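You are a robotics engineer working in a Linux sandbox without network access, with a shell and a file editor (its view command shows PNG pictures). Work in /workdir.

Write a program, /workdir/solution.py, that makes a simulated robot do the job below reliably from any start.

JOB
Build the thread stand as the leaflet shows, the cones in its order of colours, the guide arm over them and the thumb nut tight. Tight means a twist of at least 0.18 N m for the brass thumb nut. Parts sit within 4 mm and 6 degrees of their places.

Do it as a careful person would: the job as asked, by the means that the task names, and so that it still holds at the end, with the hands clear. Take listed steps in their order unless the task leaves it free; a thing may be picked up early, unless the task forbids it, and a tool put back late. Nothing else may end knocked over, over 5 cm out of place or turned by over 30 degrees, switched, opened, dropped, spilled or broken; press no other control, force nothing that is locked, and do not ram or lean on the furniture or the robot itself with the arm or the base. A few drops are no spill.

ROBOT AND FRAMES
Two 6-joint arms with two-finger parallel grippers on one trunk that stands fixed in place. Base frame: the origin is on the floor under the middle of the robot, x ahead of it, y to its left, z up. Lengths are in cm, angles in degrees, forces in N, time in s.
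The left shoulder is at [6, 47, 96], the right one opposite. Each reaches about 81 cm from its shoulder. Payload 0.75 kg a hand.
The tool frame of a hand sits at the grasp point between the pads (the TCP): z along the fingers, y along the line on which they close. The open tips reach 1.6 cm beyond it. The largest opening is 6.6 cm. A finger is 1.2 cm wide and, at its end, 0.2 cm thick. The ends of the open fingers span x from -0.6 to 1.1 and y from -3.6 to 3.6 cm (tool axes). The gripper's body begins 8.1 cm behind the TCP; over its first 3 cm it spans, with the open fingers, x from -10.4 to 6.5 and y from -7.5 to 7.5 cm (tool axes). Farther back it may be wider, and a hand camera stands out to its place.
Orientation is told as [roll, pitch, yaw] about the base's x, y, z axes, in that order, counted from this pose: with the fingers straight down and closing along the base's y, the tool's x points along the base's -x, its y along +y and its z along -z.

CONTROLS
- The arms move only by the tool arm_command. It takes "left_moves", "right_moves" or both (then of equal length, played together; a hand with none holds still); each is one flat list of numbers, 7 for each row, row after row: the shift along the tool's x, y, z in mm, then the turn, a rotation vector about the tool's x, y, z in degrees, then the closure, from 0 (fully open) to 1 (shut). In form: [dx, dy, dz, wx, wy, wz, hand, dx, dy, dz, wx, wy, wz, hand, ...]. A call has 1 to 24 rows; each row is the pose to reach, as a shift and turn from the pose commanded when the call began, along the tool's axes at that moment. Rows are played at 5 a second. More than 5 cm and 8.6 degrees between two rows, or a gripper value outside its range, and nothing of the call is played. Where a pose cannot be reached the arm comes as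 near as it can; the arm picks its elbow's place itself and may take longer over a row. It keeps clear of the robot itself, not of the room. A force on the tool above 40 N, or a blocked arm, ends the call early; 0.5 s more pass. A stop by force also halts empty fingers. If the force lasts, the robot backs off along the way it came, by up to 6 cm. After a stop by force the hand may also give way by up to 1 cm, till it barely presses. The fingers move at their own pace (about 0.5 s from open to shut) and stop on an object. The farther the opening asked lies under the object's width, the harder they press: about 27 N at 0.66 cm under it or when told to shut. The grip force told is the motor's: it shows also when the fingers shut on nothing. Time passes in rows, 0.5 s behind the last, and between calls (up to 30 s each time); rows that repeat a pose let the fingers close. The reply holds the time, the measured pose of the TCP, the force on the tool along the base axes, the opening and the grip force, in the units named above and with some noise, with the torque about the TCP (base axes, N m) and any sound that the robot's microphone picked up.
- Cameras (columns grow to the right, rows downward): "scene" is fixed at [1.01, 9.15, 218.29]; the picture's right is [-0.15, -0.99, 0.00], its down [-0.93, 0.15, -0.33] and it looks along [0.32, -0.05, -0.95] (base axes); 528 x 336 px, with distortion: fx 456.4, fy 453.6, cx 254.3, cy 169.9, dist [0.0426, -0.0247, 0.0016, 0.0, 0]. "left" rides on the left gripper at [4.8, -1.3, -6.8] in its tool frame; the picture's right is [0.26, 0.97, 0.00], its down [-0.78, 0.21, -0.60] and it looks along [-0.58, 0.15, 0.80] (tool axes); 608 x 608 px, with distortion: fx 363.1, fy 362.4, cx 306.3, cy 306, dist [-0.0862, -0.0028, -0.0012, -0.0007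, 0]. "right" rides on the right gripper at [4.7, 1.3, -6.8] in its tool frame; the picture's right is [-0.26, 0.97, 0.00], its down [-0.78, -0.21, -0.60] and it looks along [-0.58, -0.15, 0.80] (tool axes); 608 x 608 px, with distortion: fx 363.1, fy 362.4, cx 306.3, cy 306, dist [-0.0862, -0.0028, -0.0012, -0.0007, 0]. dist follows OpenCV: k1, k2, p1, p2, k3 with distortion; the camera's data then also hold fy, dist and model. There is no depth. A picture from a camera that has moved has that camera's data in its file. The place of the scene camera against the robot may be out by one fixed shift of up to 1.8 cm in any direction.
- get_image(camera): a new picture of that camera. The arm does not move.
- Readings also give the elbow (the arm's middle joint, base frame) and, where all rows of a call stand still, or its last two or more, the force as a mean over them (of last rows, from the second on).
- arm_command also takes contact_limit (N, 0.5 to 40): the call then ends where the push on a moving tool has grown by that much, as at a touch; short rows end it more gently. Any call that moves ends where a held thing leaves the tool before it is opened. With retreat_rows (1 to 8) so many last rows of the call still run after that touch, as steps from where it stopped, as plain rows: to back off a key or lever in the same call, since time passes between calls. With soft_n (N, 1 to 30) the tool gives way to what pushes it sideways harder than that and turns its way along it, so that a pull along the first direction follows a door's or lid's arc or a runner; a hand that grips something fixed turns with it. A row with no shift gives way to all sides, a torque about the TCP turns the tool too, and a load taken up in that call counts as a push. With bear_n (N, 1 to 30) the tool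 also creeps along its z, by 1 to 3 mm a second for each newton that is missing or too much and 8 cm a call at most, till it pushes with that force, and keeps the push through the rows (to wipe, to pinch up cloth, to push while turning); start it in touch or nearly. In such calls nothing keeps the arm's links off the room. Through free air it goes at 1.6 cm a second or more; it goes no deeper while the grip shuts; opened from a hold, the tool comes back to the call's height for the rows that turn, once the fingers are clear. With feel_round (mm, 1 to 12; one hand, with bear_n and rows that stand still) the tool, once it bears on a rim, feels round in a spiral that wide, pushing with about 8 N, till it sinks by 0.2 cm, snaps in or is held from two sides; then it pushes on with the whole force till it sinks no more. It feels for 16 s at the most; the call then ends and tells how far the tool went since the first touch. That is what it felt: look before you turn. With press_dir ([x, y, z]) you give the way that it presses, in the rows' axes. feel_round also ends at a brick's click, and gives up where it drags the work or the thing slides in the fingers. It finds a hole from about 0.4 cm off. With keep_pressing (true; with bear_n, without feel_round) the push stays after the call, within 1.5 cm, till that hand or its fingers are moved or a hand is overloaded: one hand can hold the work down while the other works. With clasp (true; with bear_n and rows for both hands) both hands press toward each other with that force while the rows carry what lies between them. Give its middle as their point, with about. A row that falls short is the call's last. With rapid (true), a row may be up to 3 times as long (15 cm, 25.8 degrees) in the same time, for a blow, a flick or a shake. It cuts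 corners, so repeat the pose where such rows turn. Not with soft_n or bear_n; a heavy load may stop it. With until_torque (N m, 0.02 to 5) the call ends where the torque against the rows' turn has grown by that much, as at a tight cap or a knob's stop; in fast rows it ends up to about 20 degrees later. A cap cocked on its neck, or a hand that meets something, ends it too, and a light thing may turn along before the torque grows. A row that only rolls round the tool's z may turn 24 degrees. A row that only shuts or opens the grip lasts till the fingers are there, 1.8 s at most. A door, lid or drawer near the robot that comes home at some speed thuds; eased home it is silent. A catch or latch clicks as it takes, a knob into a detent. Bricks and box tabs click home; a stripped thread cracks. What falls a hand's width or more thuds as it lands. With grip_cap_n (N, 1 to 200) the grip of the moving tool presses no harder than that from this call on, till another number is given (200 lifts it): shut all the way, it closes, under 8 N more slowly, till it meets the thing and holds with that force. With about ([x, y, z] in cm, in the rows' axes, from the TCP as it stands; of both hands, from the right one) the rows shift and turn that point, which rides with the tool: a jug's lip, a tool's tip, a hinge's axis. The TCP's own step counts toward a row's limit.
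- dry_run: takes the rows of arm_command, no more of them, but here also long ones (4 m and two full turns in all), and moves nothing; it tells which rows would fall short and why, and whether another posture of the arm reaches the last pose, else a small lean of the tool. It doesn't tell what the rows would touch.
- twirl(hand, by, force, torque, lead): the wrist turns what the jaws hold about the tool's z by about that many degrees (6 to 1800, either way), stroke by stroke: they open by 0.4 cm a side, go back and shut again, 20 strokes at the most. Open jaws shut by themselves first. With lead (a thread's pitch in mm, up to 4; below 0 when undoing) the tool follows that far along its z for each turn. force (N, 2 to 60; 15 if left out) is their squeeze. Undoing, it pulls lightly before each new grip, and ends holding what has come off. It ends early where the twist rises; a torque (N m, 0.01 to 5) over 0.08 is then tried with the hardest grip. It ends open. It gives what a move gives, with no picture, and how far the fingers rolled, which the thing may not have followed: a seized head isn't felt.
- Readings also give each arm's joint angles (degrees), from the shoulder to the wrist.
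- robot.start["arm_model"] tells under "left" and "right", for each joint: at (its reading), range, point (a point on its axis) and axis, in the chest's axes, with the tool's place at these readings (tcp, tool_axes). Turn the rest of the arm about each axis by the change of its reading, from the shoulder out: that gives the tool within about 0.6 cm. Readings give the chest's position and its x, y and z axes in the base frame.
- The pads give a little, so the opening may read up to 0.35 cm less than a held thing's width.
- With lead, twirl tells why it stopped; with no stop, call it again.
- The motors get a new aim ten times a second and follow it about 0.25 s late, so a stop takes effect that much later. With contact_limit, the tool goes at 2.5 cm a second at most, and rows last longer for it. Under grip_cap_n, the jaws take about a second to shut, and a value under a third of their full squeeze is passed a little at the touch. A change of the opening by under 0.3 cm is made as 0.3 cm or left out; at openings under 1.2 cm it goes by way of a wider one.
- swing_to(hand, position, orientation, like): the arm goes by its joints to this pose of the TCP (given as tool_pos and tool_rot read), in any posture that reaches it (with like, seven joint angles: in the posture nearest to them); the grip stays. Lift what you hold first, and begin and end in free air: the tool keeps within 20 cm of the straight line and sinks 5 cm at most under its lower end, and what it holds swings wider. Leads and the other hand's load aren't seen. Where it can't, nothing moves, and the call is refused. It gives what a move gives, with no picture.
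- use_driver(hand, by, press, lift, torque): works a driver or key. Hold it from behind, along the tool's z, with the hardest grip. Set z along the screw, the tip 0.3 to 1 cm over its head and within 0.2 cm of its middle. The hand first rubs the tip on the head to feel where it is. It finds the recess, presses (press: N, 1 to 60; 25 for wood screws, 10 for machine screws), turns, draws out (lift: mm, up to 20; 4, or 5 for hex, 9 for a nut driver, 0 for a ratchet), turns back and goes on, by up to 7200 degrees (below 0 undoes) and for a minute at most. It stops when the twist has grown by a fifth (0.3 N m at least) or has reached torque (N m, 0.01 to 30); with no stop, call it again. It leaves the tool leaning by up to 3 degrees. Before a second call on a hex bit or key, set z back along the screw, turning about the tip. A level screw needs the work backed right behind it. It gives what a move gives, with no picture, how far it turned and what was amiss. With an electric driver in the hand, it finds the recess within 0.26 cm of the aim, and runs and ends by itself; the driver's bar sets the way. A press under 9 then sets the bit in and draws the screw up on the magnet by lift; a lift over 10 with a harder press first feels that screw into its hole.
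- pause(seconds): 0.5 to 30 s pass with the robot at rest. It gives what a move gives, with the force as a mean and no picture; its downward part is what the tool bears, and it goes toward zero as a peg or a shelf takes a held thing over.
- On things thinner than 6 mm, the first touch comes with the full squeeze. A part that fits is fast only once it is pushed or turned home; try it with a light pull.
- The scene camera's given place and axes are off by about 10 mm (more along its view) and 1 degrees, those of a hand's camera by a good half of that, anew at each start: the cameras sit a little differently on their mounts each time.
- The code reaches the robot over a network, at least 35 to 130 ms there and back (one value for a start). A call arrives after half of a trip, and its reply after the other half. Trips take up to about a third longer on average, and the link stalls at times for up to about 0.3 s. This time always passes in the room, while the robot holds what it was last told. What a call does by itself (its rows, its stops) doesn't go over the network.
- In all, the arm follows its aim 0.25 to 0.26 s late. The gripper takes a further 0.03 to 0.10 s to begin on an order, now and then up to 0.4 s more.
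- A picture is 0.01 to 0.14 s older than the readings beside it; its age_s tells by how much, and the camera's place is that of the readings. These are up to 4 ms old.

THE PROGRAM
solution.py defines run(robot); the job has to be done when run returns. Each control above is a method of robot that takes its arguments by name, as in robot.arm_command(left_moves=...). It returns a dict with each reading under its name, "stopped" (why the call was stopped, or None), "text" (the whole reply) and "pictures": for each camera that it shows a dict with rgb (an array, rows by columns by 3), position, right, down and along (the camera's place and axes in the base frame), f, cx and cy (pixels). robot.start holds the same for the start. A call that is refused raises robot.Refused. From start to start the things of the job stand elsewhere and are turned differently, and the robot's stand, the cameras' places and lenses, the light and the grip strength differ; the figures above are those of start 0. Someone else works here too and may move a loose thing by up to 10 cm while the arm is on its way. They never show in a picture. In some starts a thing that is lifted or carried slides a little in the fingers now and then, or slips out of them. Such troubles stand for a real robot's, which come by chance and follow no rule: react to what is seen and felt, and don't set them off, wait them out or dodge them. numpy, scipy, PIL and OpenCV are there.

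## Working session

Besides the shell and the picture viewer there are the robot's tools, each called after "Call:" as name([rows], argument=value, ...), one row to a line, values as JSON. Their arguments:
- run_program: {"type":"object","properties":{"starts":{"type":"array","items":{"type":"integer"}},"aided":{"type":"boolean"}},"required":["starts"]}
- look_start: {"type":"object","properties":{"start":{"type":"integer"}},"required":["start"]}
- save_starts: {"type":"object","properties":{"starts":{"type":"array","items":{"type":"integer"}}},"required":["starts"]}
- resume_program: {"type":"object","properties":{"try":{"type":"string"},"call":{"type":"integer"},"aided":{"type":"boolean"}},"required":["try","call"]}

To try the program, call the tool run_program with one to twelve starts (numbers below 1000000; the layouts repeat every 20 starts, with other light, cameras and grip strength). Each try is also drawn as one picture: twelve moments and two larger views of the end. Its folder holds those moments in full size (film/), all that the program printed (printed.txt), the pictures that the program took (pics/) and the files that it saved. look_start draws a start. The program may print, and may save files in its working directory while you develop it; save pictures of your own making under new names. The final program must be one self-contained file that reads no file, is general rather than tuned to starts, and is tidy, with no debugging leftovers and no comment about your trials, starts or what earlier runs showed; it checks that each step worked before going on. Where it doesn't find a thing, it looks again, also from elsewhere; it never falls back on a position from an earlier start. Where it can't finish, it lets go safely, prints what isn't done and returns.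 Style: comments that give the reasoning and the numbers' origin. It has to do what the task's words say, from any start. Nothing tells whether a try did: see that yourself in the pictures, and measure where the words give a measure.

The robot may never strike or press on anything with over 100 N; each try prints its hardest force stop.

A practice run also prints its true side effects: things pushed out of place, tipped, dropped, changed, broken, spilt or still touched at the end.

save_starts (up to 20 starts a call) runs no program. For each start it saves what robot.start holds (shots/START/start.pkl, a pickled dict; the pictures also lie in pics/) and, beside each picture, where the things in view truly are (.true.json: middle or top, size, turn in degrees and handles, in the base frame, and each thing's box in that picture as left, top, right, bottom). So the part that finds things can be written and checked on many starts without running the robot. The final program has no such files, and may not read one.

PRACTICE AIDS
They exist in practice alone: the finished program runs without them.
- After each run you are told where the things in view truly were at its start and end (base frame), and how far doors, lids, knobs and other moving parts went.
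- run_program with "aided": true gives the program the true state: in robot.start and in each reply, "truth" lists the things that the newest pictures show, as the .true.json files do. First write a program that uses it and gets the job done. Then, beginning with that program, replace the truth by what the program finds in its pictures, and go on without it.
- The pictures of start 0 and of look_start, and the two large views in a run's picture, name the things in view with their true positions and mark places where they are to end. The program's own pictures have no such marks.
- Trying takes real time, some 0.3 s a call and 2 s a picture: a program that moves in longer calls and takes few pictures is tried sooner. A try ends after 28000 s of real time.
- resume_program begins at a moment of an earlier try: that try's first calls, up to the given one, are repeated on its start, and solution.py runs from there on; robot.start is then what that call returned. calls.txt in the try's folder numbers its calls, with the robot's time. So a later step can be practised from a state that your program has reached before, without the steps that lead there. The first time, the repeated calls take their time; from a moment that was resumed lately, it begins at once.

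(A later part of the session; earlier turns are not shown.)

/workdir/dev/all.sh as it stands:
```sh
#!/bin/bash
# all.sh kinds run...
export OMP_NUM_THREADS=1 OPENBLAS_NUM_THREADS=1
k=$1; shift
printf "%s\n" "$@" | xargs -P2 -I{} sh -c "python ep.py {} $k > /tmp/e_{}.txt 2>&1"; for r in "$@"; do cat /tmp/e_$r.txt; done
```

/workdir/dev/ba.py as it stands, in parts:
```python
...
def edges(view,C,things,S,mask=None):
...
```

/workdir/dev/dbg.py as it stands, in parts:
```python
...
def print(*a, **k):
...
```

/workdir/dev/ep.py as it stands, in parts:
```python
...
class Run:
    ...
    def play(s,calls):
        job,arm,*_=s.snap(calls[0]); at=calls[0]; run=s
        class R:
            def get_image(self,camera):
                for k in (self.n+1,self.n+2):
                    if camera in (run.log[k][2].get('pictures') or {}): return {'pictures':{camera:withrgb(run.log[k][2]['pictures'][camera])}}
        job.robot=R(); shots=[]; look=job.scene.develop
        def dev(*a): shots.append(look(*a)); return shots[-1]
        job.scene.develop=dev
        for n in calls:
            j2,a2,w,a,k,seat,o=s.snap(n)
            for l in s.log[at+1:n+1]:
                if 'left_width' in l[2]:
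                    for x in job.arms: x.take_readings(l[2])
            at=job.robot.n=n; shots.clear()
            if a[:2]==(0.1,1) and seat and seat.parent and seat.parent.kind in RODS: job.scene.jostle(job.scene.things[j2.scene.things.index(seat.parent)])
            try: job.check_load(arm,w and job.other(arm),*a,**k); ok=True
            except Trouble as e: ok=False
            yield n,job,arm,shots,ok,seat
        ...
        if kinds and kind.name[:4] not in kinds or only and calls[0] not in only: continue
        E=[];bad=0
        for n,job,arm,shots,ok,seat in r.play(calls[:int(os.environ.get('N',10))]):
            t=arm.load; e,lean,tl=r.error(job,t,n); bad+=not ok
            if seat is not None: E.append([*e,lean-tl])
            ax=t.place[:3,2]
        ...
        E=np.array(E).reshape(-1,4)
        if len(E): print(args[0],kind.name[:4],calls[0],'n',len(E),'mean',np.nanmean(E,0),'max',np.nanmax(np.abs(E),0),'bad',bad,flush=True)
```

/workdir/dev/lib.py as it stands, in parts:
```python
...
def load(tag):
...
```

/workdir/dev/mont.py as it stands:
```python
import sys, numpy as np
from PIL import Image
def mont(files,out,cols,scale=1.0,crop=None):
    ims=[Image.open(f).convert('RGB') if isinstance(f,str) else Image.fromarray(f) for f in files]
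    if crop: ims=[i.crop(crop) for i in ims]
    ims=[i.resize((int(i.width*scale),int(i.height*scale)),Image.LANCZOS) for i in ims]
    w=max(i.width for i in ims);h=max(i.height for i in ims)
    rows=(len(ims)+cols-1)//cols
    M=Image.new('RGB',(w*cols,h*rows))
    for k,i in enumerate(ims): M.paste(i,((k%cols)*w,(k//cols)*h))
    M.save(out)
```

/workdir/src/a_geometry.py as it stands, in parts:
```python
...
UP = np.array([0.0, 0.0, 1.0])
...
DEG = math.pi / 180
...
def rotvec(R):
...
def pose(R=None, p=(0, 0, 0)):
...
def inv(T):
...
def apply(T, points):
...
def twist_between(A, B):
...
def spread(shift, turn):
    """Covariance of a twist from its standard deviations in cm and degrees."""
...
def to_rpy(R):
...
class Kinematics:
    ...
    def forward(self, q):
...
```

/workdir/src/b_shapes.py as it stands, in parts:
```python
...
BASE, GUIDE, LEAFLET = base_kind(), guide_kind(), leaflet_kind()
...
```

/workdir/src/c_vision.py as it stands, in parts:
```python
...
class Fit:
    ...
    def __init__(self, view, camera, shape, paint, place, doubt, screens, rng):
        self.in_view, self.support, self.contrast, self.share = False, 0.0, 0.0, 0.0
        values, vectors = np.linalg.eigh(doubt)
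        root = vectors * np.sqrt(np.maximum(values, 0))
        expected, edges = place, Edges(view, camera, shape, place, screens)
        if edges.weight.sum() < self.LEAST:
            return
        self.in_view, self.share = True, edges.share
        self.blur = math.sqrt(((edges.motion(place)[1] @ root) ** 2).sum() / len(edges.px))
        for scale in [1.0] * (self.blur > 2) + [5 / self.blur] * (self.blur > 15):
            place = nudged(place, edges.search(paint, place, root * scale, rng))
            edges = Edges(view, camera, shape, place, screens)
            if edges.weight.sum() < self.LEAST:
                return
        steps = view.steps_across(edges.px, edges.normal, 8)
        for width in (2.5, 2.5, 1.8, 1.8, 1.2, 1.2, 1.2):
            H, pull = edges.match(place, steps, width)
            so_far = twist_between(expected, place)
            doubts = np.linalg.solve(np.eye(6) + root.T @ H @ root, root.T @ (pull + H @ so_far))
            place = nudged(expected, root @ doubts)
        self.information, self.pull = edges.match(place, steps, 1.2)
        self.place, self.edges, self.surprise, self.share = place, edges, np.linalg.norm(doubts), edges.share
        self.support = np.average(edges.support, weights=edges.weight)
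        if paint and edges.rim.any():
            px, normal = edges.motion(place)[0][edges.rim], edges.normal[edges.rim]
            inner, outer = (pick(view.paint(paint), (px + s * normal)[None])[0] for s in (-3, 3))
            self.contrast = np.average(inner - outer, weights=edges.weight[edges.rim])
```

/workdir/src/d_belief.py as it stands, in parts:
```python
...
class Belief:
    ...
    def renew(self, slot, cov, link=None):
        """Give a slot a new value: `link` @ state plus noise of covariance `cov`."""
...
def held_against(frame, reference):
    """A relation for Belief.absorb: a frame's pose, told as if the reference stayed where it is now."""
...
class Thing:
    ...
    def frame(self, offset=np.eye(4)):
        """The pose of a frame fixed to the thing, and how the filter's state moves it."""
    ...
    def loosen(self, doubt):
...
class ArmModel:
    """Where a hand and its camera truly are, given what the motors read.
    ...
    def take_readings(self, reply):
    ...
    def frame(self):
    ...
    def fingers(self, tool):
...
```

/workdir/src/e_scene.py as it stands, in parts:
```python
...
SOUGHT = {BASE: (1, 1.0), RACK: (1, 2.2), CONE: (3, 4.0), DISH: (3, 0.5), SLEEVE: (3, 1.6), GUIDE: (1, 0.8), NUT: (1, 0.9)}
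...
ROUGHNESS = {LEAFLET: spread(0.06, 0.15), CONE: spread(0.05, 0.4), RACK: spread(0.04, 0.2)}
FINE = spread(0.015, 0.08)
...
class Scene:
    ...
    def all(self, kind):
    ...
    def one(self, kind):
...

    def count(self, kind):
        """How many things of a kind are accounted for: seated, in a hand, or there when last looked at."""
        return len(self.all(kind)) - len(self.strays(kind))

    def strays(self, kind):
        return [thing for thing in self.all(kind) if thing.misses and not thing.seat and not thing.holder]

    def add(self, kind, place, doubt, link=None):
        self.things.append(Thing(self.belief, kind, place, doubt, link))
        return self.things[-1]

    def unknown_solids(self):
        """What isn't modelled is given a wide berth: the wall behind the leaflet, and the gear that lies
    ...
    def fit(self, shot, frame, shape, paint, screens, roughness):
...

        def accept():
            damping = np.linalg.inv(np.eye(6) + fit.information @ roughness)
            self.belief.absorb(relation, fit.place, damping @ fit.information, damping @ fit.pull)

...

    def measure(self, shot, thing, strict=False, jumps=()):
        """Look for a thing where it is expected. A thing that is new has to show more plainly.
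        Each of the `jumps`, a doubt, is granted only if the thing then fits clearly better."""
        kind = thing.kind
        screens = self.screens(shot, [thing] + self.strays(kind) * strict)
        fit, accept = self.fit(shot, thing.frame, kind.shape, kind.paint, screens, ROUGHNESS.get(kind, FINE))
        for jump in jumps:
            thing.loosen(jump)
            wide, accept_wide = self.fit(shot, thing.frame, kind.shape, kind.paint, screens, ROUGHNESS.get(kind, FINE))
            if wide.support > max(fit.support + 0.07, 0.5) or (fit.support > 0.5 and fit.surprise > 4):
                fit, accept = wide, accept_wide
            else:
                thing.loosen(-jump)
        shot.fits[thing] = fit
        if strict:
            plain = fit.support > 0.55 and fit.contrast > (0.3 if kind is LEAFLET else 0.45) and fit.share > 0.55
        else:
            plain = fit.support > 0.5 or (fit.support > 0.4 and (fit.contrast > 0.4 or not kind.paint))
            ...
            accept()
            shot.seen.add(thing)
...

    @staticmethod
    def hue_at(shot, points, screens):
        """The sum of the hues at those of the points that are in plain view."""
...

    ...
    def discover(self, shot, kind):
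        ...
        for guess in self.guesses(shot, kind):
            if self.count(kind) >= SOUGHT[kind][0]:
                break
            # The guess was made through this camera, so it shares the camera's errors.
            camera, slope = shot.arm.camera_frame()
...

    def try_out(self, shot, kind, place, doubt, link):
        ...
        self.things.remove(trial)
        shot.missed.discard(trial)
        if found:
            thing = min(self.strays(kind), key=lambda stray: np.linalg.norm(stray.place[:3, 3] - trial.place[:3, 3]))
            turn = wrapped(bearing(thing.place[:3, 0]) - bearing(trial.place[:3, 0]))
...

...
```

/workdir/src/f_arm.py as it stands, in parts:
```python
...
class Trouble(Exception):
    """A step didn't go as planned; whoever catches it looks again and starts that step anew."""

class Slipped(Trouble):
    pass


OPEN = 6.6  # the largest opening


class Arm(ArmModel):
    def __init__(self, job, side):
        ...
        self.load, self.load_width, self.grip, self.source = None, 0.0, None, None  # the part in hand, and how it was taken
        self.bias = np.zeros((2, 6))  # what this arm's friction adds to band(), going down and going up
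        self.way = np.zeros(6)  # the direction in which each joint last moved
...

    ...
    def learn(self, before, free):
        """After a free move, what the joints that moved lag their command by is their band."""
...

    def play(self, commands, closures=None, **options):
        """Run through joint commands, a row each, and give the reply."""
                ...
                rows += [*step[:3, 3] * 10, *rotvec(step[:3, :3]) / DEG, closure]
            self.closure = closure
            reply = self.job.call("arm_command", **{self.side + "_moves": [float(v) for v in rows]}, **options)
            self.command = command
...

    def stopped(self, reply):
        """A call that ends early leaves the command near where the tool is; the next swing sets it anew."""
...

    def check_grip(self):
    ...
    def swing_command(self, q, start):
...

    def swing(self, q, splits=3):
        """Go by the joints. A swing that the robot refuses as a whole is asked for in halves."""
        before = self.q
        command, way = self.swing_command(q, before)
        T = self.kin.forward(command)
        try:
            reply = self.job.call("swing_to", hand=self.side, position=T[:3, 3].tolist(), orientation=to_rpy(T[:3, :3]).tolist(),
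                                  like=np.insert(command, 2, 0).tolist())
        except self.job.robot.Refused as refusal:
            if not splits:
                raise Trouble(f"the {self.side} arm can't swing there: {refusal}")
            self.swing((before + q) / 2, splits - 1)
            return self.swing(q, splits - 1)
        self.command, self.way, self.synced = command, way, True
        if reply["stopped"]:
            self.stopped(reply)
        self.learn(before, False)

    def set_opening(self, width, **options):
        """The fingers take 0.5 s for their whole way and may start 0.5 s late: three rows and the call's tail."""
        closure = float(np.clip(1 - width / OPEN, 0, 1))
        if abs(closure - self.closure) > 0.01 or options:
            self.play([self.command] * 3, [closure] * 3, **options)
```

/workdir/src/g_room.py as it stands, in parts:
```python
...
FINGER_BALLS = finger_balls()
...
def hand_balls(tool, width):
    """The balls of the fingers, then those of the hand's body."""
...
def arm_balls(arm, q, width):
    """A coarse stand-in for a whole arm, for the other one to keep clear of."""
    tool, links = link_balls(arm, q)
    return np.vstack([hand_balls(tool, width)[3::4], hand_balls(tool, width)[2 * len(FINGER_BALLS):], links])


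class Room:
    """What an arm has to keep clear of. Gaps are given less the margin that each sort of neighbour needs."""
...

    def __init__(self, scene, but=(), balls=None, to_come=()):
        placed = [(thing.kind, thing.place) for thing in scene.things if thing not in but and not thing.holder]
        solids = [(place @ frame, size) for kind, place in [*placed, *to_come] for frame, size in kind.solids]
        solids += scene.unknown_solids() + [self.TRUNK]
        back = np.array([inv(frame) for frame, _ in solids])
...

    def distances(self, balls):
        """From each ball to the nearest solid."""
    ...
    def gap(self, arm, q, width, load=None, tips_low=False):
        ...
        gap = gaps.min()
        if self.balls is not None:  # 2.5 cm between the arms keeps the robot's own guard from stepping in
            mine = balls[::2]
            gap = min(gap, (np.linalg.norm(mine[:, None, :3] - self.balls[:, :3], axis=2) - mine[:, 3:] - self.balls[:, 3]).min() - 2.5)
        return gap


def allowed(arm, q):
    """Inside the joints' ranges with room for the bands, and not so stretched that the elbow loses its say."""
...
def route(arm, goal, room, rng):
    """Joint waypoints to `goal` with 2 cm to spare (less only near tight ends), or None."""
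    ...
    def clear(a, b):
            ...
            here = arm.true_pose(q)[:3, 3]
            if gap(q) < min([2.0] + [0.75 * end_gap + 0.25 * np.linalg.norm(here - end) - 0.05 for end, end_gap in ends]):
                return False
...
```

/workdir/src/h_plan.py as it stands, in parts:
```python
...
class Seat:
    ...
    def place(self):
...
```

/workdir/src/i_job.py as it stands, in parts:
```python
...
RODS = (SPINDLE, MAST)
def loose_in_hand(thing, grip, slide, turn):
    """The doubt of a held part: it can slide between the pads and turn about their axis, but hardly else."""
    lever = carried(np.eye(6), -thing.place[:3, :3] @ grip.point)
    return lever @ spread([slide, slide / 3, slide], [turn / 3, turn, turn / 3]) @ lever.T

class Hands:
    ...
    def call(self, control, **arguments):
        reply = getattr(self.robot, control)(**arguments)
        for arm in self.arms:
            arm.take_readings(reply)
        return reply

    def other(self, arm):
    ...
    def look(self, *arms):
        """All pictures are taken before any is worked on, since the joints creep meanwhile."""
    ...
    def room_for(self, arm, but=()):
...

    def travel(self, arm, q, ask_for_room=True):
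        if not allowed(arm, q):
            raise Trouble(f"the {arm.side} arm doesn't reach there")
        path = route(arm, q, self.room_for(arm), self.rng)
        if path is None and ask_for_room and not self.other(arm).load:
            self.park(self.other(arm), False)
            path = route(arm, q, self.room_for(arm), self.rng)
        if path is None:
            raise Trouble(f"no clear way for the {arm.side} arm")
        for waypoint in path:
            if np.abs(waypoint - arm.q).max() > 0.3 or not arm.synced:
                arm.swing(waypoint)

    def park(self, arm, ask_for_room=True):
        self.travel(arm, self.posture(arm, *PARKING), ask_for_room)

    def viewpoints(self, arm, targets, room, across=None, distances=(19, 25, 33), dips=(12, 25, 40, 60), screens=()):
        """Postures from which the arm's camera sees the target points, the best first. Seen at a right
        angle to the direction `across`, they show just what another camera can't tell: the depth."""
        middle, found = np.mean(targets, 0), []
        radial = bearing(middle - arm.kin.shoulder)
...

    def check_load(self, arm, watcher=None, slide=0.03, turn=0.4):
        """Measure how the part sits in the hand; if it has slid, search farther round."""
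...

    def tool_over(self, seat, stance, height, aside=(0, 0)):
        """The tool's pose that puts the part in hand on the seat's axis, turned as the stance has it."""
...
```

View /workdir/v/a.png

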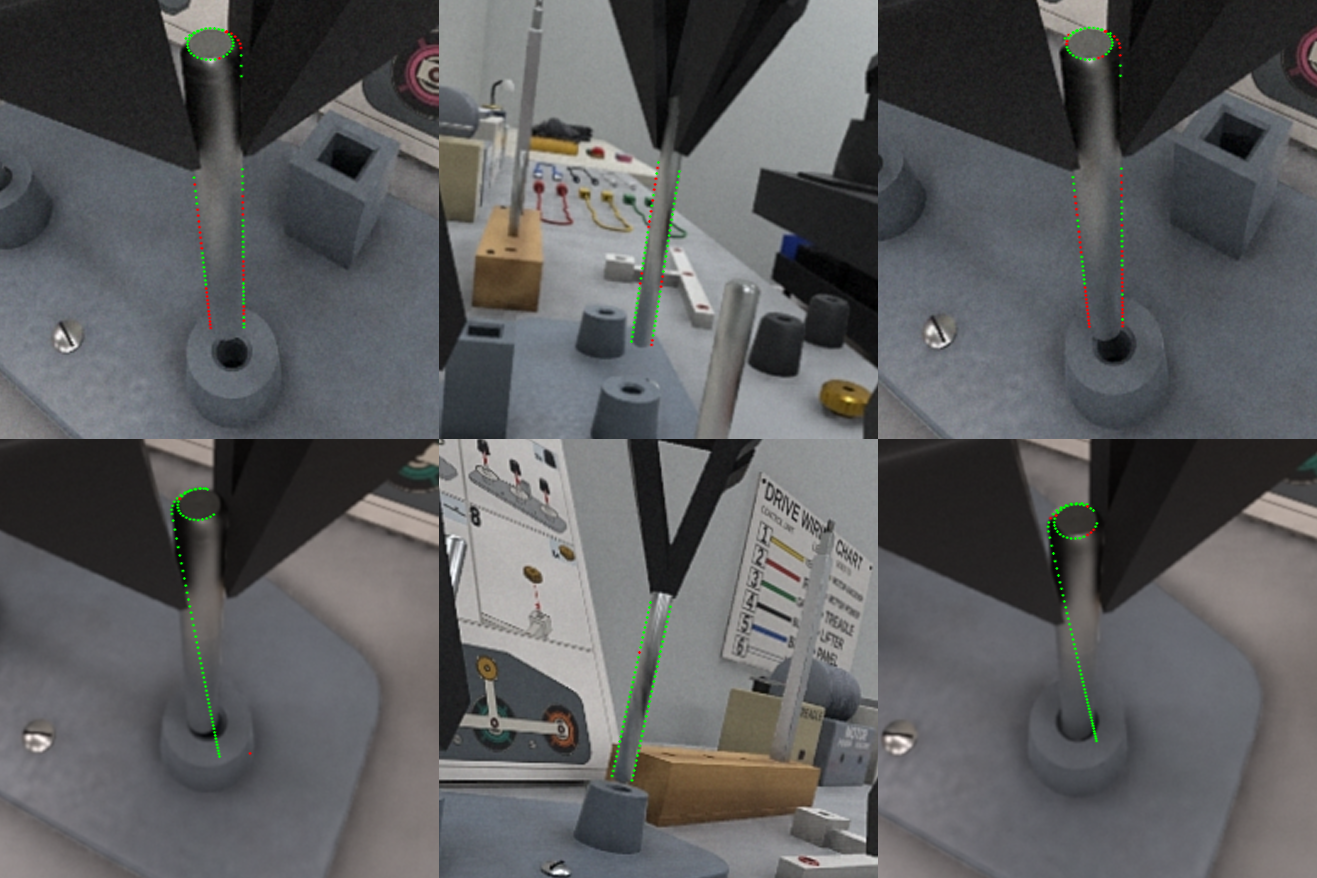

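```bash
cd /workdir; cat > dev/ed.py <<'E'
def sub(f,a,b,n=1):
    p='/workdir/src/'+f if f[1]=='_' else '/workdir/dev/'+f
    s=open(p).read(); assert s.count(a)>=1,(f,a); assert n==0 or s.count(a)==n,(f,a,s.count(a)); open(p,'w').write(s.replace(a,b))
def between(f,a,b,new):
    """replace from the start of a up to (not including) b"""
    p='/workdir/src/'+f; s=open(p).read(); i=s.index(a); j=s.index(b,i+1) if b else len(s); open(p,'w').write(s[:i]+new+s[j:])
E
cd dev; python - <<'E'
from ed import *
sub('c_vision.py','''        self.in_view, self.support, self.contrast, self.share = False, 0.0, 0.0, 0.0''','''        self.in_view, self.support, self.contrast, self.share, self.evidence, self.surprise = False, 0.0, 0.0, 0.0, 0.0, 0.0''')
sub('c_vision.py','''        self.support = np.average(edges.support, weights=edges.weight)
''','''        self.support = np.average(edges.support, weights=edges.weight)
        self.evidence = edges.weight @ (edges.support - 0.25)  # grain and clutter alone give a support of 0.25
''')
sub('e_scene.py','''        def accept():
            damping = np.linalg.inv(np.eye(6) + fit.information @ roughness)''','''        def accept(worth=1.0):
            damping = worth * np.linalg.inv(np.eye(6) + fit.information @ roughness)''')
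between('e_scene.py','    def measure(','        if strict:','''    def fit_thing(self, shot, thing, screens):
        return self.fit(shot, thing.frame, thing.kind.shape, thing.kind.paint, screens, ROUGHNESS.get(thing.kind, FINE))

    def has_jumped(self, shots, thing, jumps):
        """Grant the least of the `jumps`, each a doubt, with which the thing fits clearly better in some picture."""
        def fits(jump):
            thing.loosen(jump)
            found = [self.fit_thing(shot, thing, self.screens(shot, [thing]))[0] for shot in shots]
            thing.loosen(-jump)
            return found

        best, granted = fits(0), None
        for jump in jumps:
            if all(fit.support > 0.6 and fit.surprise < 3 for fit in best if fit.in_view):
                break
            wider = fits(jump)
            if any(new.support > 0.5 and (new.evidence > 1.2 * old.evidence + 1.5 or old.surprise > 4) for old, new in zip(best, wider)):
                best, granted = wider, jump
        if granted is not None:
            thing.loosen(granted)
        return granted is not None

    def measure(self, shot, thing, strict=False, worth=1.0):
        """Look for a thing where it is expected. A thing that is new has to show more plainly."""
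        kind = thing.kind
        screens = self.screens(shot, [thing] + self.strays(kind) * strict)
        fit, accept = self.fit_thing(shot, thing, screens)
        shot.fits[thing] = fit
''')
sub('e_scene.py','''            accept()
            shot.seen.add(thing)''','''            accept(worth)
            shot.seen.add(thing)''')
between('i_job.py','    def check_load(','    def tool_over','''    def check_load(self, arm, watcher=None, slide=0.0, turn=0.0):
        """Measure how the part sits in the hand, where it may have slid and turned by about so much (cm, degrees),
        or by more if the pictures say so. The watcher's view goes first: it is the more telling one."""
        thing, grip = arm.load, arm.grip
        arm.check_grip()
        thing.loosen(loose_in_hand(thing, grip, max(slide, 0.015), max(turn, 0.1)))
        shots = self.look(arm, watcher)[::-1]
        jumps = [loose_in_hand(thing, grip, *jump) for jump in ((0.2, 3), (0.6, 9))]
        arm.views = 1 if self.scene.has_jumped(shots, thing, jumps) or slide else arm.views + 1
        # The hand's own camera sees the part the same way each time, errors included, so that tells ever less.
        if not any([self.scene.measure(shot, thing, worth=arm.views ** -2.0 if shot.arm is arm else 1.0) for shot in shots]):
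            raise Trouble(f"the {thing.kind.name} can't be made out in the {arm.side} hand")

    def blind_side(self, thing, seat):
        """The largest level doubt of a part's foot against its seat, as a vector (cm)."""
        slope = held_against(thing.frame, lambda: seat.parent.frame(seat.frame @ pose(None, UP * seat.entry)))()[1][:2]
        values, vectors = np.linalg.eigh(slope @ self.belief.cov @ slope.T)
        return np.r_[vectors[:, 1] * math.sqrt(values[1]), 0]

''')
sub('i_job.py','''    return lever @ spread([slide, slide / 3, slide], [turn / 3, turn, turn / 3]) @ lever.T''','''    sideways, awry = min(slide / 3, 0.04), min(turn / 3, 0.6)
    return lever @ spread([slide, sideways, slide], [awry, turn, awry]) @ lever.T''')
sub('f_arm.py','''        self.bias = np''','''        self.views = 0  # how often the hand's camera has seen that part sit as it does
        self.bias = np''')
sub('ep.py',"job.robot=R();","job.robot=R(); arm.views=0;")
sub('ep.py',"            try: job.check","            if n==calls[0] and arm.load.kind in RODS: job.belief.renew(arm.load.slot,loose_in_hand(arm.load,arm.grip,.08,.9))\n            if a[:2]==(0.1,1.5): a=(0.04,0.4)\n            if a[:2]==(0.1,1): a=(0.05,0.5)\n            try: job.check")
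sub('ep.py',"E.append([*e,lean-tl])","E.append([*e,lean-tl]); B.append(np.linalg.norm(job.blind_side(t,seat)) if seat.parent else 0)")
sub('ep.py',"E=[];bad=0","E=[];bad=0;B=[]")
sub('ep.py',"'bad',bad,flush","'bad',bad,'sd',np.array(B[:3]),flush")
E
time ./all.sh "" 016_start41 016_start48 016_start44 2>&1 | cut -c10-
```

```text
41 spin 42 n 4 mean [ 0.01 -0.03  0.04  0.08] max [0.06 0.14 0.1  0.45] bad 0 sd [0.11 0.1  0.11]
41 spin 73 n 9 mean [ 0.02  0.01 -0.   -0.21] max [0.06 0.07 0.1  0.77] bad 0 sd [0.05 0.04 0.04]
41 spin 147 n 5 mean [ 0.03 -0.04 -0.02  0.26] max [0.09 0.11 0.03 0.4 ] bad 0 sd [0.05 0.04 0.03]
41 dish 185 n 4 mean [ 0.09 -0.07 -0.02 -0.37] max [0.11 0.13 0.06 1.21] bad 0 sd [0.04 0.04 0.06]
41 dish 214 n 5 mean [-0.03 -0.    0.16 -0.53] max [0.08 0.04 0.17 0.79] bad 0 sd [0.05 0.04 0.04]
41 dish 244 n 5 mean [-0.03  0.05  0.08  0.23] max [0.08 0.08 0.12 0.43] bad 0 sd [0.04 0.04 0.04]
41 slee 279 n 8 mean [ 0.    0.03 -0.05  0.07] max [0.06 0.08 0.09 1.39] bad 0 sd [0.04 0.04 0.04]
41 slee 329 n 7 mean [ 0.02  0.04 -0.02  0.23] max [0.05 0.1  0.09 0.46] bad 0 sd [0.04 0.04 0.04]
41 slee 375 n 4 mean [-0.03  0.01 -0.05 -0.35] max [0.04 0.09 0.09 0.55] bad 0 sd [0.05 0.04 0.06]
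41 cone 408 n 4 mean [ 0.07  0.04 -0.01  0.63] max [0.1  0.09 0.02 0.73] bad 0 sd [0.07 0.06 0.07]
41 cone 443 n 4 mean [ 0.07  0.05 -0.01 -0.03] max [0.11 0.06 0.04 0.56] bad 0 sd [0.06 0.05 0.07]
41 cone 471 n 4 mean [ 0.05  0.01 -0.02 -0.35] max [0.07 0.07 0.03 0.49] bad 0 sd [0.06 0.05 0.07]
41 mast 503 n 9 mean [ 0.    0.01 -0.01 -0.1 ] max [0.05 0.04 0.05 0.61] bad 0 sd [0.05 0.04 0.04]
48 spin 42 n 6 mean [-0.    0.02 -0.04  0.08] max [0.03 0.06 0.11 0.8 ] bad 0 sd [0.07 0.06 0.05]
48 spin 83 n 7 mean [ 0.05  0.08 -0.02 -0.14] max [0.09 0.18 0.08 1.27] bad 0 sd [0.09 0.08 0.07]
48 spin 124 n 9 mean [ 0.03  0.02 -0.09 -0.81] max [0.08 0.06 0.12 1.37] bad 0 sd [0.05 0.04 0.04]
48 dish 218 n 7 mean [ 0.1  -0.04 -0.01  1.31] max [0.15 0.11 0.15 1.59] bad 0 sd [0.05 0.04 0.04]
48 dish 276 n 6 mean [-0.03  0.05  0.08 -0.18] max [0.07 0.06 0.11 0.68] bad 0 sd [0.04 0.04 0.04]
48 dish 316 n 6 mean [-0.03  0.05  0.09 -0.06] max [0.07 0.07 0.11 0.65] bad 0 sd [0.04 0.04 0.04]
48 slee 356 n 7 mean [ 0.    0.02 -0.02  0.16] max [0.04 0.07 0.07 0.52] bad 0 sd [0.04 0.04 0.04]
48 slee 405 n 6 mean [ 0.01  0.01 -0.06  0.15] max [0.06 0.06 0.08 1.02] bad 0 sd [0.04 0.04 0.04]
48 slee 447 n 6 mean [ 0.03  0.03  0.01 -0.28] max [0.08 0.05 0.04 0.55] bad 0 sd [0.04 0.04 0.04]
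48 cone 488 n 4 mean [0.02 0.01 0.04 0.26] max [0.08 0.03 0.07 0.37] bad 0 sd [0.07 0.06 0.07]
48 cone 516 n 4 mean [ 0.    0.04 -0.02 -0.05] max [0.05 0.08 0.05 0.75] bad 0 sd [0.06 0.05 0.06]
48 cone 545 n 4 mean [0.01 0.02 0.06 0.09] max [0.06 0.07 0.09 0.24] bad 0 sd [0.05 0.05 0.06]
48 mast 577 n 9 mean [ 0.04  0.   -0.08 -0.73] max [0.08 0.08 0.12 1.15] bad 0 sd [0.18 0.16 0.16]
44 spin 42 n 4 mean [ 0.01  0.01 -0.03 -0.1 ] max [0.05 0.07 0.1  0.52] bad 0 sd [0.08 0.07 0.08]
44 spin 71 n 9 mean [ 0.05  0.07 -0.01  0.2 ] max [0.12 0.2  0.08 3.82] bad 0 sd [0.08 0.07 0.06]
real	2m22.606s
user	4m23.994s
sys	0m5.486s
```

```bash
cd /workdir; grep -B12 -A8 "PRINT #254" runs/016_start48/dbg.txt | cut -c1-170; grep "TAKE\|PUT\|RELAY" runs/016_start48/dbg.txt | cut -c1-130 | sed -n 7,14p
```

```text
REFUSED swing_to it found no way there; nothing moved
   #252 swing r [ 25.  11. 110.  48.  47. -93.] miss [-0.03 -0.37  0.6   0.22 -0.29  0.23]
REFUSED swing_to it found no way there; nothing moved
   #253 swing r [ 26.  16. 103.  47.  51. -94.] miss [-0.07 -0.26  0.52  0.13 -0.13  0.01]
REFUSED swing_to it found no way there; nothing moved
   #254 swing r [ 27.  19.  99.  46.  53. -94.] miss [-0.04 -0.14  0.24 -0.04  0.07  0.23]
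REFUSED swing_to it found no way there; nothing moved
TROUBLE in swing 254 Trouble the right arm can't swing there: it found no way there; nothing moved
TROUBLE in travel 254 Trouble no clear way for the left arm
TROUBLE in travel 254 Trouble no clear way for the left arm
TROUBLE in travel 254 Trouble no clear way for the left arm
TROUBLE in travel 254 Trouble no clear way for the left arm
PRINT #254 no clear way for the left arm
   #254 open l 3.5 t306 F[3.1, -4.1, -2.2] M[-0.14, -0.08, 0.01] w3.48 g0
   #255 line l z17.6 miss [-0.01 -0.15  0.14] [-0.05  0.11  0.01] t312 F[-10.1, 14.6, -2.2] M[-0.2, -0.14, 0.0] w3.48 g0
   #256 line l z20.0 miss [-0.07 -0.17  0.14] [ 0.11  0.03 -0.11] t314 F[-8.8, 12.6, -1.8] M[-0.21, -0.11, 0.0] w3.48 g0
   #256 open r 6.6 t314 F[-3.4, -1.7, 0.7] M[-0.02, -0.07, -0.03] w6.60 g0
   #257 line r z21.5 miss [0.22 0.06 0.06] [-0.01 -0.22 -0.04] t315 F[-1.5, 0.0, -6.0] M[0.03, -0.13, -0.09] w6.60 g0
   #258 line r z23.9 miss [ 0.08  0.03 -0.05] [ 0.03  0.07 -0.06] t317 F[-1.8, -0.1, -5.5] M[0.13, -0.13, -0.12] w6.60 g0
   #259 line r z26.5 miss [ 0.06  0.04 -0.09] [ 0.06 -0.05  0.07] t318 F[-1.2, -0.4, -5.4] M[0.08, -0.13, -0.11] w6.60 g0
   #260 line r z29.1 miss [ 0.08 -0.09  0.02] [0.07 0.   0.  ] t319 F[-0.5, 0.0, -4.5] M[0.07, -0.14, -0.12] w6.60 g0
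RELAY guid12 [75.52 16.66  0.  ] inf None
TAKE #115 spin15 [ 49.72 -24.56   0.61] right tilt 0 heading 27 grip [0.  0.  8.2] cost 0.0 cpu 64
PUT #125 [44.26 -9.53  0.99] heading 44 cost 0.0 watcher True
RELAY guid12 [75.53 16.76  0.  ] inf None
TAKE #207 dish5 [41.83 20.92  0.01] left tilt 28 heading 1 grip [0.   0.   1.35] cost 1.0 cpu 92
PUT #219 [44.26 -9.59  3.22] heading -56 cost 1.3 watcher True
RELAY guid12 [75.54 16.63  0.  ] inf None
RELAY guid12 [75.54 16.63  0.  ] inf None
```

```bash
cd /workdir/dev; export OMP_NUM_THREADS=1 OPENBLAS_NUM_THREADS=1; cat > s7.py <<'E'
from lib import *
for tag in sys.argv[1:]:
    log=load(tag); start=log[0][2]; B=Belief(); arms={s:ArmModel(B,start,s) for s in('left','right')}
    def gap(ql,qr):
        a,b=arm_balls(arms['left'],ql,5),arm_balls(arms['right'],qr,5); d=np.linalg.norm(a[:,None,:3]-b[:,:3],axis=2)-a[:,3:]-b[:,3]
        i,j=np.unravel_index(d.argmin(),d.shape); return d.min(),i-len(a),j-len(b)
    n=0;ok=[]
    for name,kw,r in log[1:]:
        n+='refused' not in r
        if name=='swing_to':
            s=kw['hand']; o='left' if s=='right' else 'right'; q0=arms[s].q; q1=np.delete(kw['like'],2)
            g=min((gap(*([q0+u*(q1-q0),arms[o].q][::1 if s=='left' else -1])) for u in np.linspace(0,1,9)))
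            if 'refused' in r: print(tag,n,s,'refused gap %.1f balls %d %d'%g,q0.round(),q1.round(),r['refused'][:30])
            else: ok.append((round(g[0],1),int(g[1]),int(g[2])))
        if 'left_width' in r:
            for a in arms.values(): a.take_readings(r)
    print(tag,'accepted',[tuple(map(float,o)) for o in sorted(ok)[:6]])
E
python s7.py 016_start41 016_start48 016_start44 | cut -c1-200; grep -n "guid12" ../runs/016_start48/dbg.txt | head -3; python ov.py 016_start48 4 0.55 1 2 3 4 5 7 8 9
```

```text
016_start41 accepted [(3.5, -57.0, -26.0), (4.1, -57.0, -26.0), (4.9, -55.0, -57.0), (5.0, -55.0, -17.0), (5.2, -70.0, -17.0), (5.9, -17.0, -17.0)]
016_start48 251 right refused gap 1.9 balls -17 -17 [ 23.   1. 125.  51.  38. -91.] [ 27.  21.  94.  45.  56. -95.] it found no way there; nothing
016_start48 252 right refused gap 1.6 balls -17 -17 [ 25.  11. 110.  48.  46. -93.] [ 27.  21.  94.  45.  56. -95.] it found no way there; nothing
016_start48 253 right refused gap 1.6 balls -17 -17 [ 26.  16. 103.  47.  51. -94.] [ 27.  21.  94.  45.  56. -95.] it found no way there; nothing
016_start48 254 right refused gap 1.6 balls -17 -17 [ 27.  19.  99.  46.  53. -94.] [ 27.  21.  94.  45.  56. -95.] it found no way there; nothing
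016_start48 accepted [(2.6, -17.0, -76.0), (2.8, -17.0, -17.0), (3.8, -17.0, -17.0), (4.5, -57.0, -57.0), (5.2, -57.0, -57.0), (5.3, -57.0, -57.0)]
016_start44 accepted [(-0.4, -17.0, -57.0), (0.6, -17.0, -57.0), (4.2, -57.0, -57.0), (5.8, -35.0, -62.0), (8.4, -57.0, -57.0), (27.5, -35.0, -46.0)]
37:RELAY guid12 [75.51 16.59  0.  ] inf None
94:RELAY guid12 [75.52 16.64  0.  ] inf None
154:RELAY guid12 [75.52 16.66  0.  ] inf None
```

View /workdir/v/a.png

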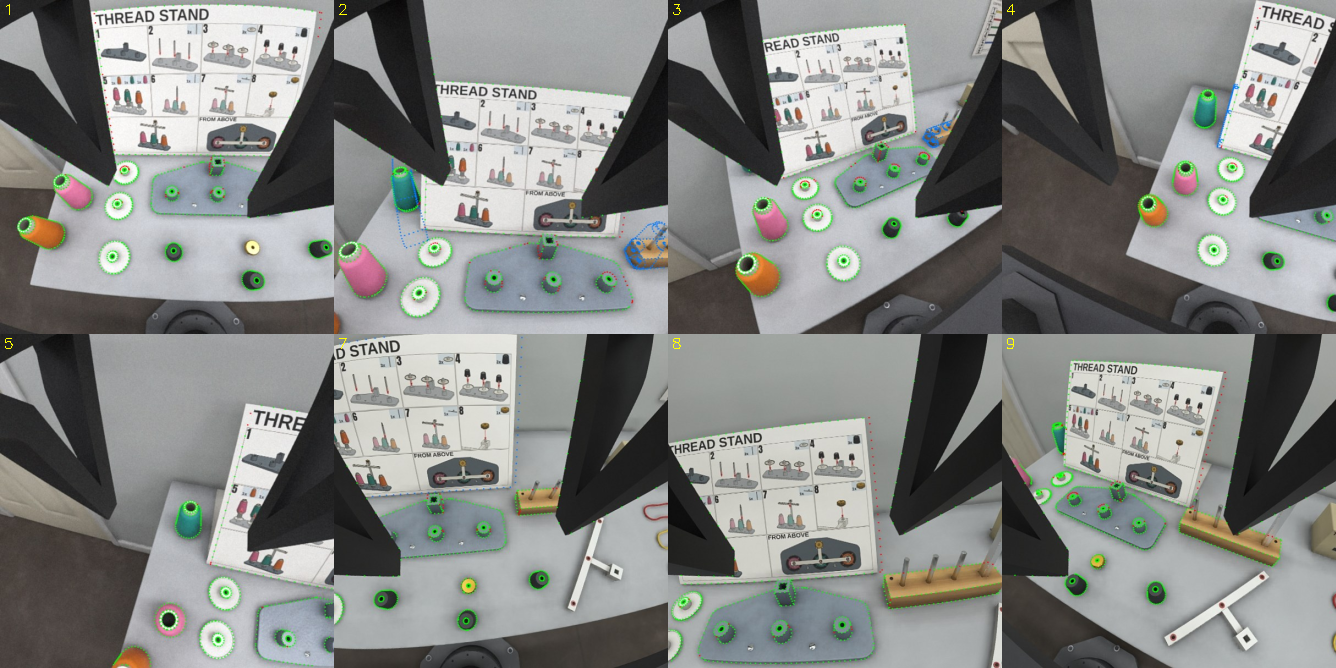

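```bash
cd /workdir/dev; python - <<'E'
from ed import *
# --- discovery
between('e_scene.py','    def count(self','    def add(','''    def count(self, kind):
        """How many things of a kind are accounted for."""
        return len(self.all(kind)) - len(self.strays(kind))

    def strays(self, kind):
        """Loose things that were gone when last looked for, or that only one picture has shown."""
        return [thing for thing in self.all(kind) if (thing.misses or thing.sightings < 2) and not thing.seat and not thing.holder]

''')
sub('e_scene.py','''        screens = self.screens(shot, [thing] + self.strays(kind) * strict)
''','''        screens = self.screens(shot, [thing] + [stray for stray in self.strays(kind) if strict and stray.misses])
''')
sub('e_scene.py','''        if strict:
            plain = fit.support > 0.55 and fit.contrast > (0.3 if kind is LEAFLET else 0.45) and fit.share > 0.55
''','''        if strict:
            plain = fit.support > 0.55 and fit.contrast > (0.3 if kind is LEAFLET else 0.45) and fit.share > 0.55
            plain = plain and (kind in (BASE, LEAFLET) or self.stands_free(thing, fit.place))
''')
sub('e_scene.py','''    @staticmethod
    def hue_at''','''    def stands_free(self, thing, place):
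        """No thing can be where another one is."""
        others = Room(self, [other for other in self.things if other is thing or other.misses], surroundings=False)
        points = apply(place, thing.kind.shape.points[::3])
        return np.quantile(others.distances(np.c_[points, np.zeros(len(points))]), 0.1) > 0.05

    @staticmethod
    def hue_at''')
sub('g_room.py','balls=None, to_come=()):','balls=None, to_come=(), surroundings=True):')
sub('g_room.py','solids += scene.unknown_solids() + [self.TRUNK]','solids += scene.unknown_solids() * surroundings + [self.TRUNK]')
sub('e_scene.py','''key=lambda stray: np.linalg.norm(stray.place[:3, 3] - trial.place[:3, 3]))''','''key=lambda stray: (not stray.misses, np.linalg.norm(stray.place[:3, 3] - trial.place[:3, 3])))''')
sub('e_scene.py','''            if self.count(kind) >= SOUGHT[kind][0]:
                break
''','''            if len(self.all(kind)) == SOUGHT[kind][0] and not set(self.strays(kind)) - shot.seen:
                break
''')
sub('e_scene.py','''            thing = min(self.strays(kind), key''','''            thing = min((stray for stray in self.strays(kind) if stray not in shot.seen),
                        key''')
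sub('e_scene.py','''        shot.missed.discard(trial)
''','''        shot.missed.discard(trial)
        shot.seen.discard(trial)
''')
# --- arms apart
between('g_room.py','        if self.balls is not None:','        return gap','''        if self.balls is not None:  # 3 cm between the arms keeps the robot's own guard from stepping in
            mine = np.vstack([balls[3:body.start:4], balls[body.start:]])
            gap = min(gap, (np.linalg.norm(mine[:, None, :3] - self.balls[:, :3], axis=2) - mine[:, 3:] - self.balls[:, 3]).min() - 3)
''')
sub('g_room.py','''    return np.vstack([hand_balls(tool, width)[3::4], hand_balls(tool, width)[2 * len(FINGER_BALLS):], links])''',
'''    fingers, body = np.split(hand_balls(tool, width), [2 * len(FINGER_BALLS)])
    return np.vstack([fingers[3::4], body, links])''')
sub('g_room.py','[0.75 * end_gap + 0.25','[end_gap - 0.25 * abs(end_gap) + 0.25')
# --- rows and swings
between('f_arm.py','    def play(','    def stopped','''    def steps(self, start, end, shift, turn):
        """Joint commands from one to another, so close that the tool goes at most so far (cm, degrees) between them."""
        twist = twist_between(self.kin.forward(start), self.kin.forward(end))
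        count = max(np.linalg.norm(twist[:3]) / shift, np.linalg.norm(twist[3:]) / (turn * DEG), np.abs(end - start).max() / (2.5 * turn))
        return list(np.linspace(start, end, math.floor(count) + 2)[1:])

    def play(self, commands, **options):
        """Run through joint commands, a row each (more where one would be too long), and give the reply."""
        commands = [step for a, b in zip([self.command] + commands, commands) for step in self.steps(a, b, 4.2, 7.8)]
        for first in range(0, len(commands), 24):
            start, rows = self.kin.forward(self.command), []
            for command in commands[first:first + 24]:
                step = inv(start) @ self.kin.forward(command)
                rows += [*step[:3, 3] * 10, *rotvec(step[:3, :3]) / DEG, self.closure]
            reply = self.job.call("arm_command", **{self.side + "_moves": [float(v) for v in rows]}, **options)
            self.command = command
            if reply["stopped"]:
                self.stopped(reply)
        return reply

''')
between('f_arm.py','    def swing(self','    def set_opening','''    def swing(self, q, splits=3):
        """Go by the joints. A swing that the robot refuses as a whole is asked for in halves."""
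        before = self.q
        command, way = self.swing_command(q, before)
        if self.synced and min(before[2], q[2]) < 42 and min(before[4], q[4]) > 10:
            # A stretched arm reads its own friction and inertia as a great force, so it goes slowly, in rows.
            self.way = way
            self.play(self.steps(self.command, command, 2.4, 6) + [command])
            return self.learn(before, False)
        T = self.kin.forward(command)
        try:
            reply = self.job.call("swing_to", hand=self.side, position=T[:3, 3].tolist(), orientation=to_rpy(T[:3, :3]).tolist(),
                                  like=np.insert(command, 2, 0).tolist())
        except Refusal:
            if not splits:
                raise
            self.swing((before + q) / 2, splits - 1)
            return self.swing(q, splits - 1)
        self.command, self.way, self.synced = command, way, True
        if reply["stopped"]:
            self.stopped(reply)
        self.learn(before, False)

''')
sub('f_arm.py','''            self.play([self.command] * 3, [closure] * 3, **options)''','''            self.closure = closure
            self.play([self.command] * 3, **options)''')
sub('f_arm.py','''class Slipped(Trouble):
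    pass
''','''class Slipped(Trouble):
    """The part is no longer in the hand."""


class Refusal(Trouble):
    """The robot wouldn't take a call, and nothing has moved."""
''')
sub('i_job.py','''        reply = getattr(self.robot, control)(**arguments)
''','''        try:
            reply = getattr(self.robot, control)(**arguments)
        except self.robot.Refused as refusal:
            raise Refusal(f"{control} was refused: {refusal}")
''')
between('i_job.py','    def travel(','    def park','''    def travel(self, arm, q, ask_for_room=True):
        """Go to a posture by a clear way. If there is none, or the arm is stopped, the other one makes room."""
        if not allowed(arm, q):
            raise Trouble(f"the {arm.side} arm doesn't reach there")
        for last in (False, True):
            try:
                path = route(arm, q, self.room_for(arm), self.rng)
                if path is None:
                    raise Trouble(f"no clear way for the {arm.side} arm")
                for waypoint in path:
                    if np.abs(waypoint - arm.q).max() > 0.3 or not arm.synced:
                        arm.swing(waypoint)
                return
            except Trouble as trouble:
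                if last or isinstance(trouble, Slipped):
                    raise
            if ask_for_room and not self.other(arm).load:
                self.park(self.other(arm), False)

''')
E
sed -n '/def post_watcher/,/def touched_at/p' ../src/i_job.py | head -3
```

```text
    def post_watcher(self, thing, seat, giving, postures, skip=0):
        """Put the idle arm where it sees the part meet its seat from the side, clear of the other's postures."""
        arm, watcher = giving.arm, self.other(giving.arm)
```

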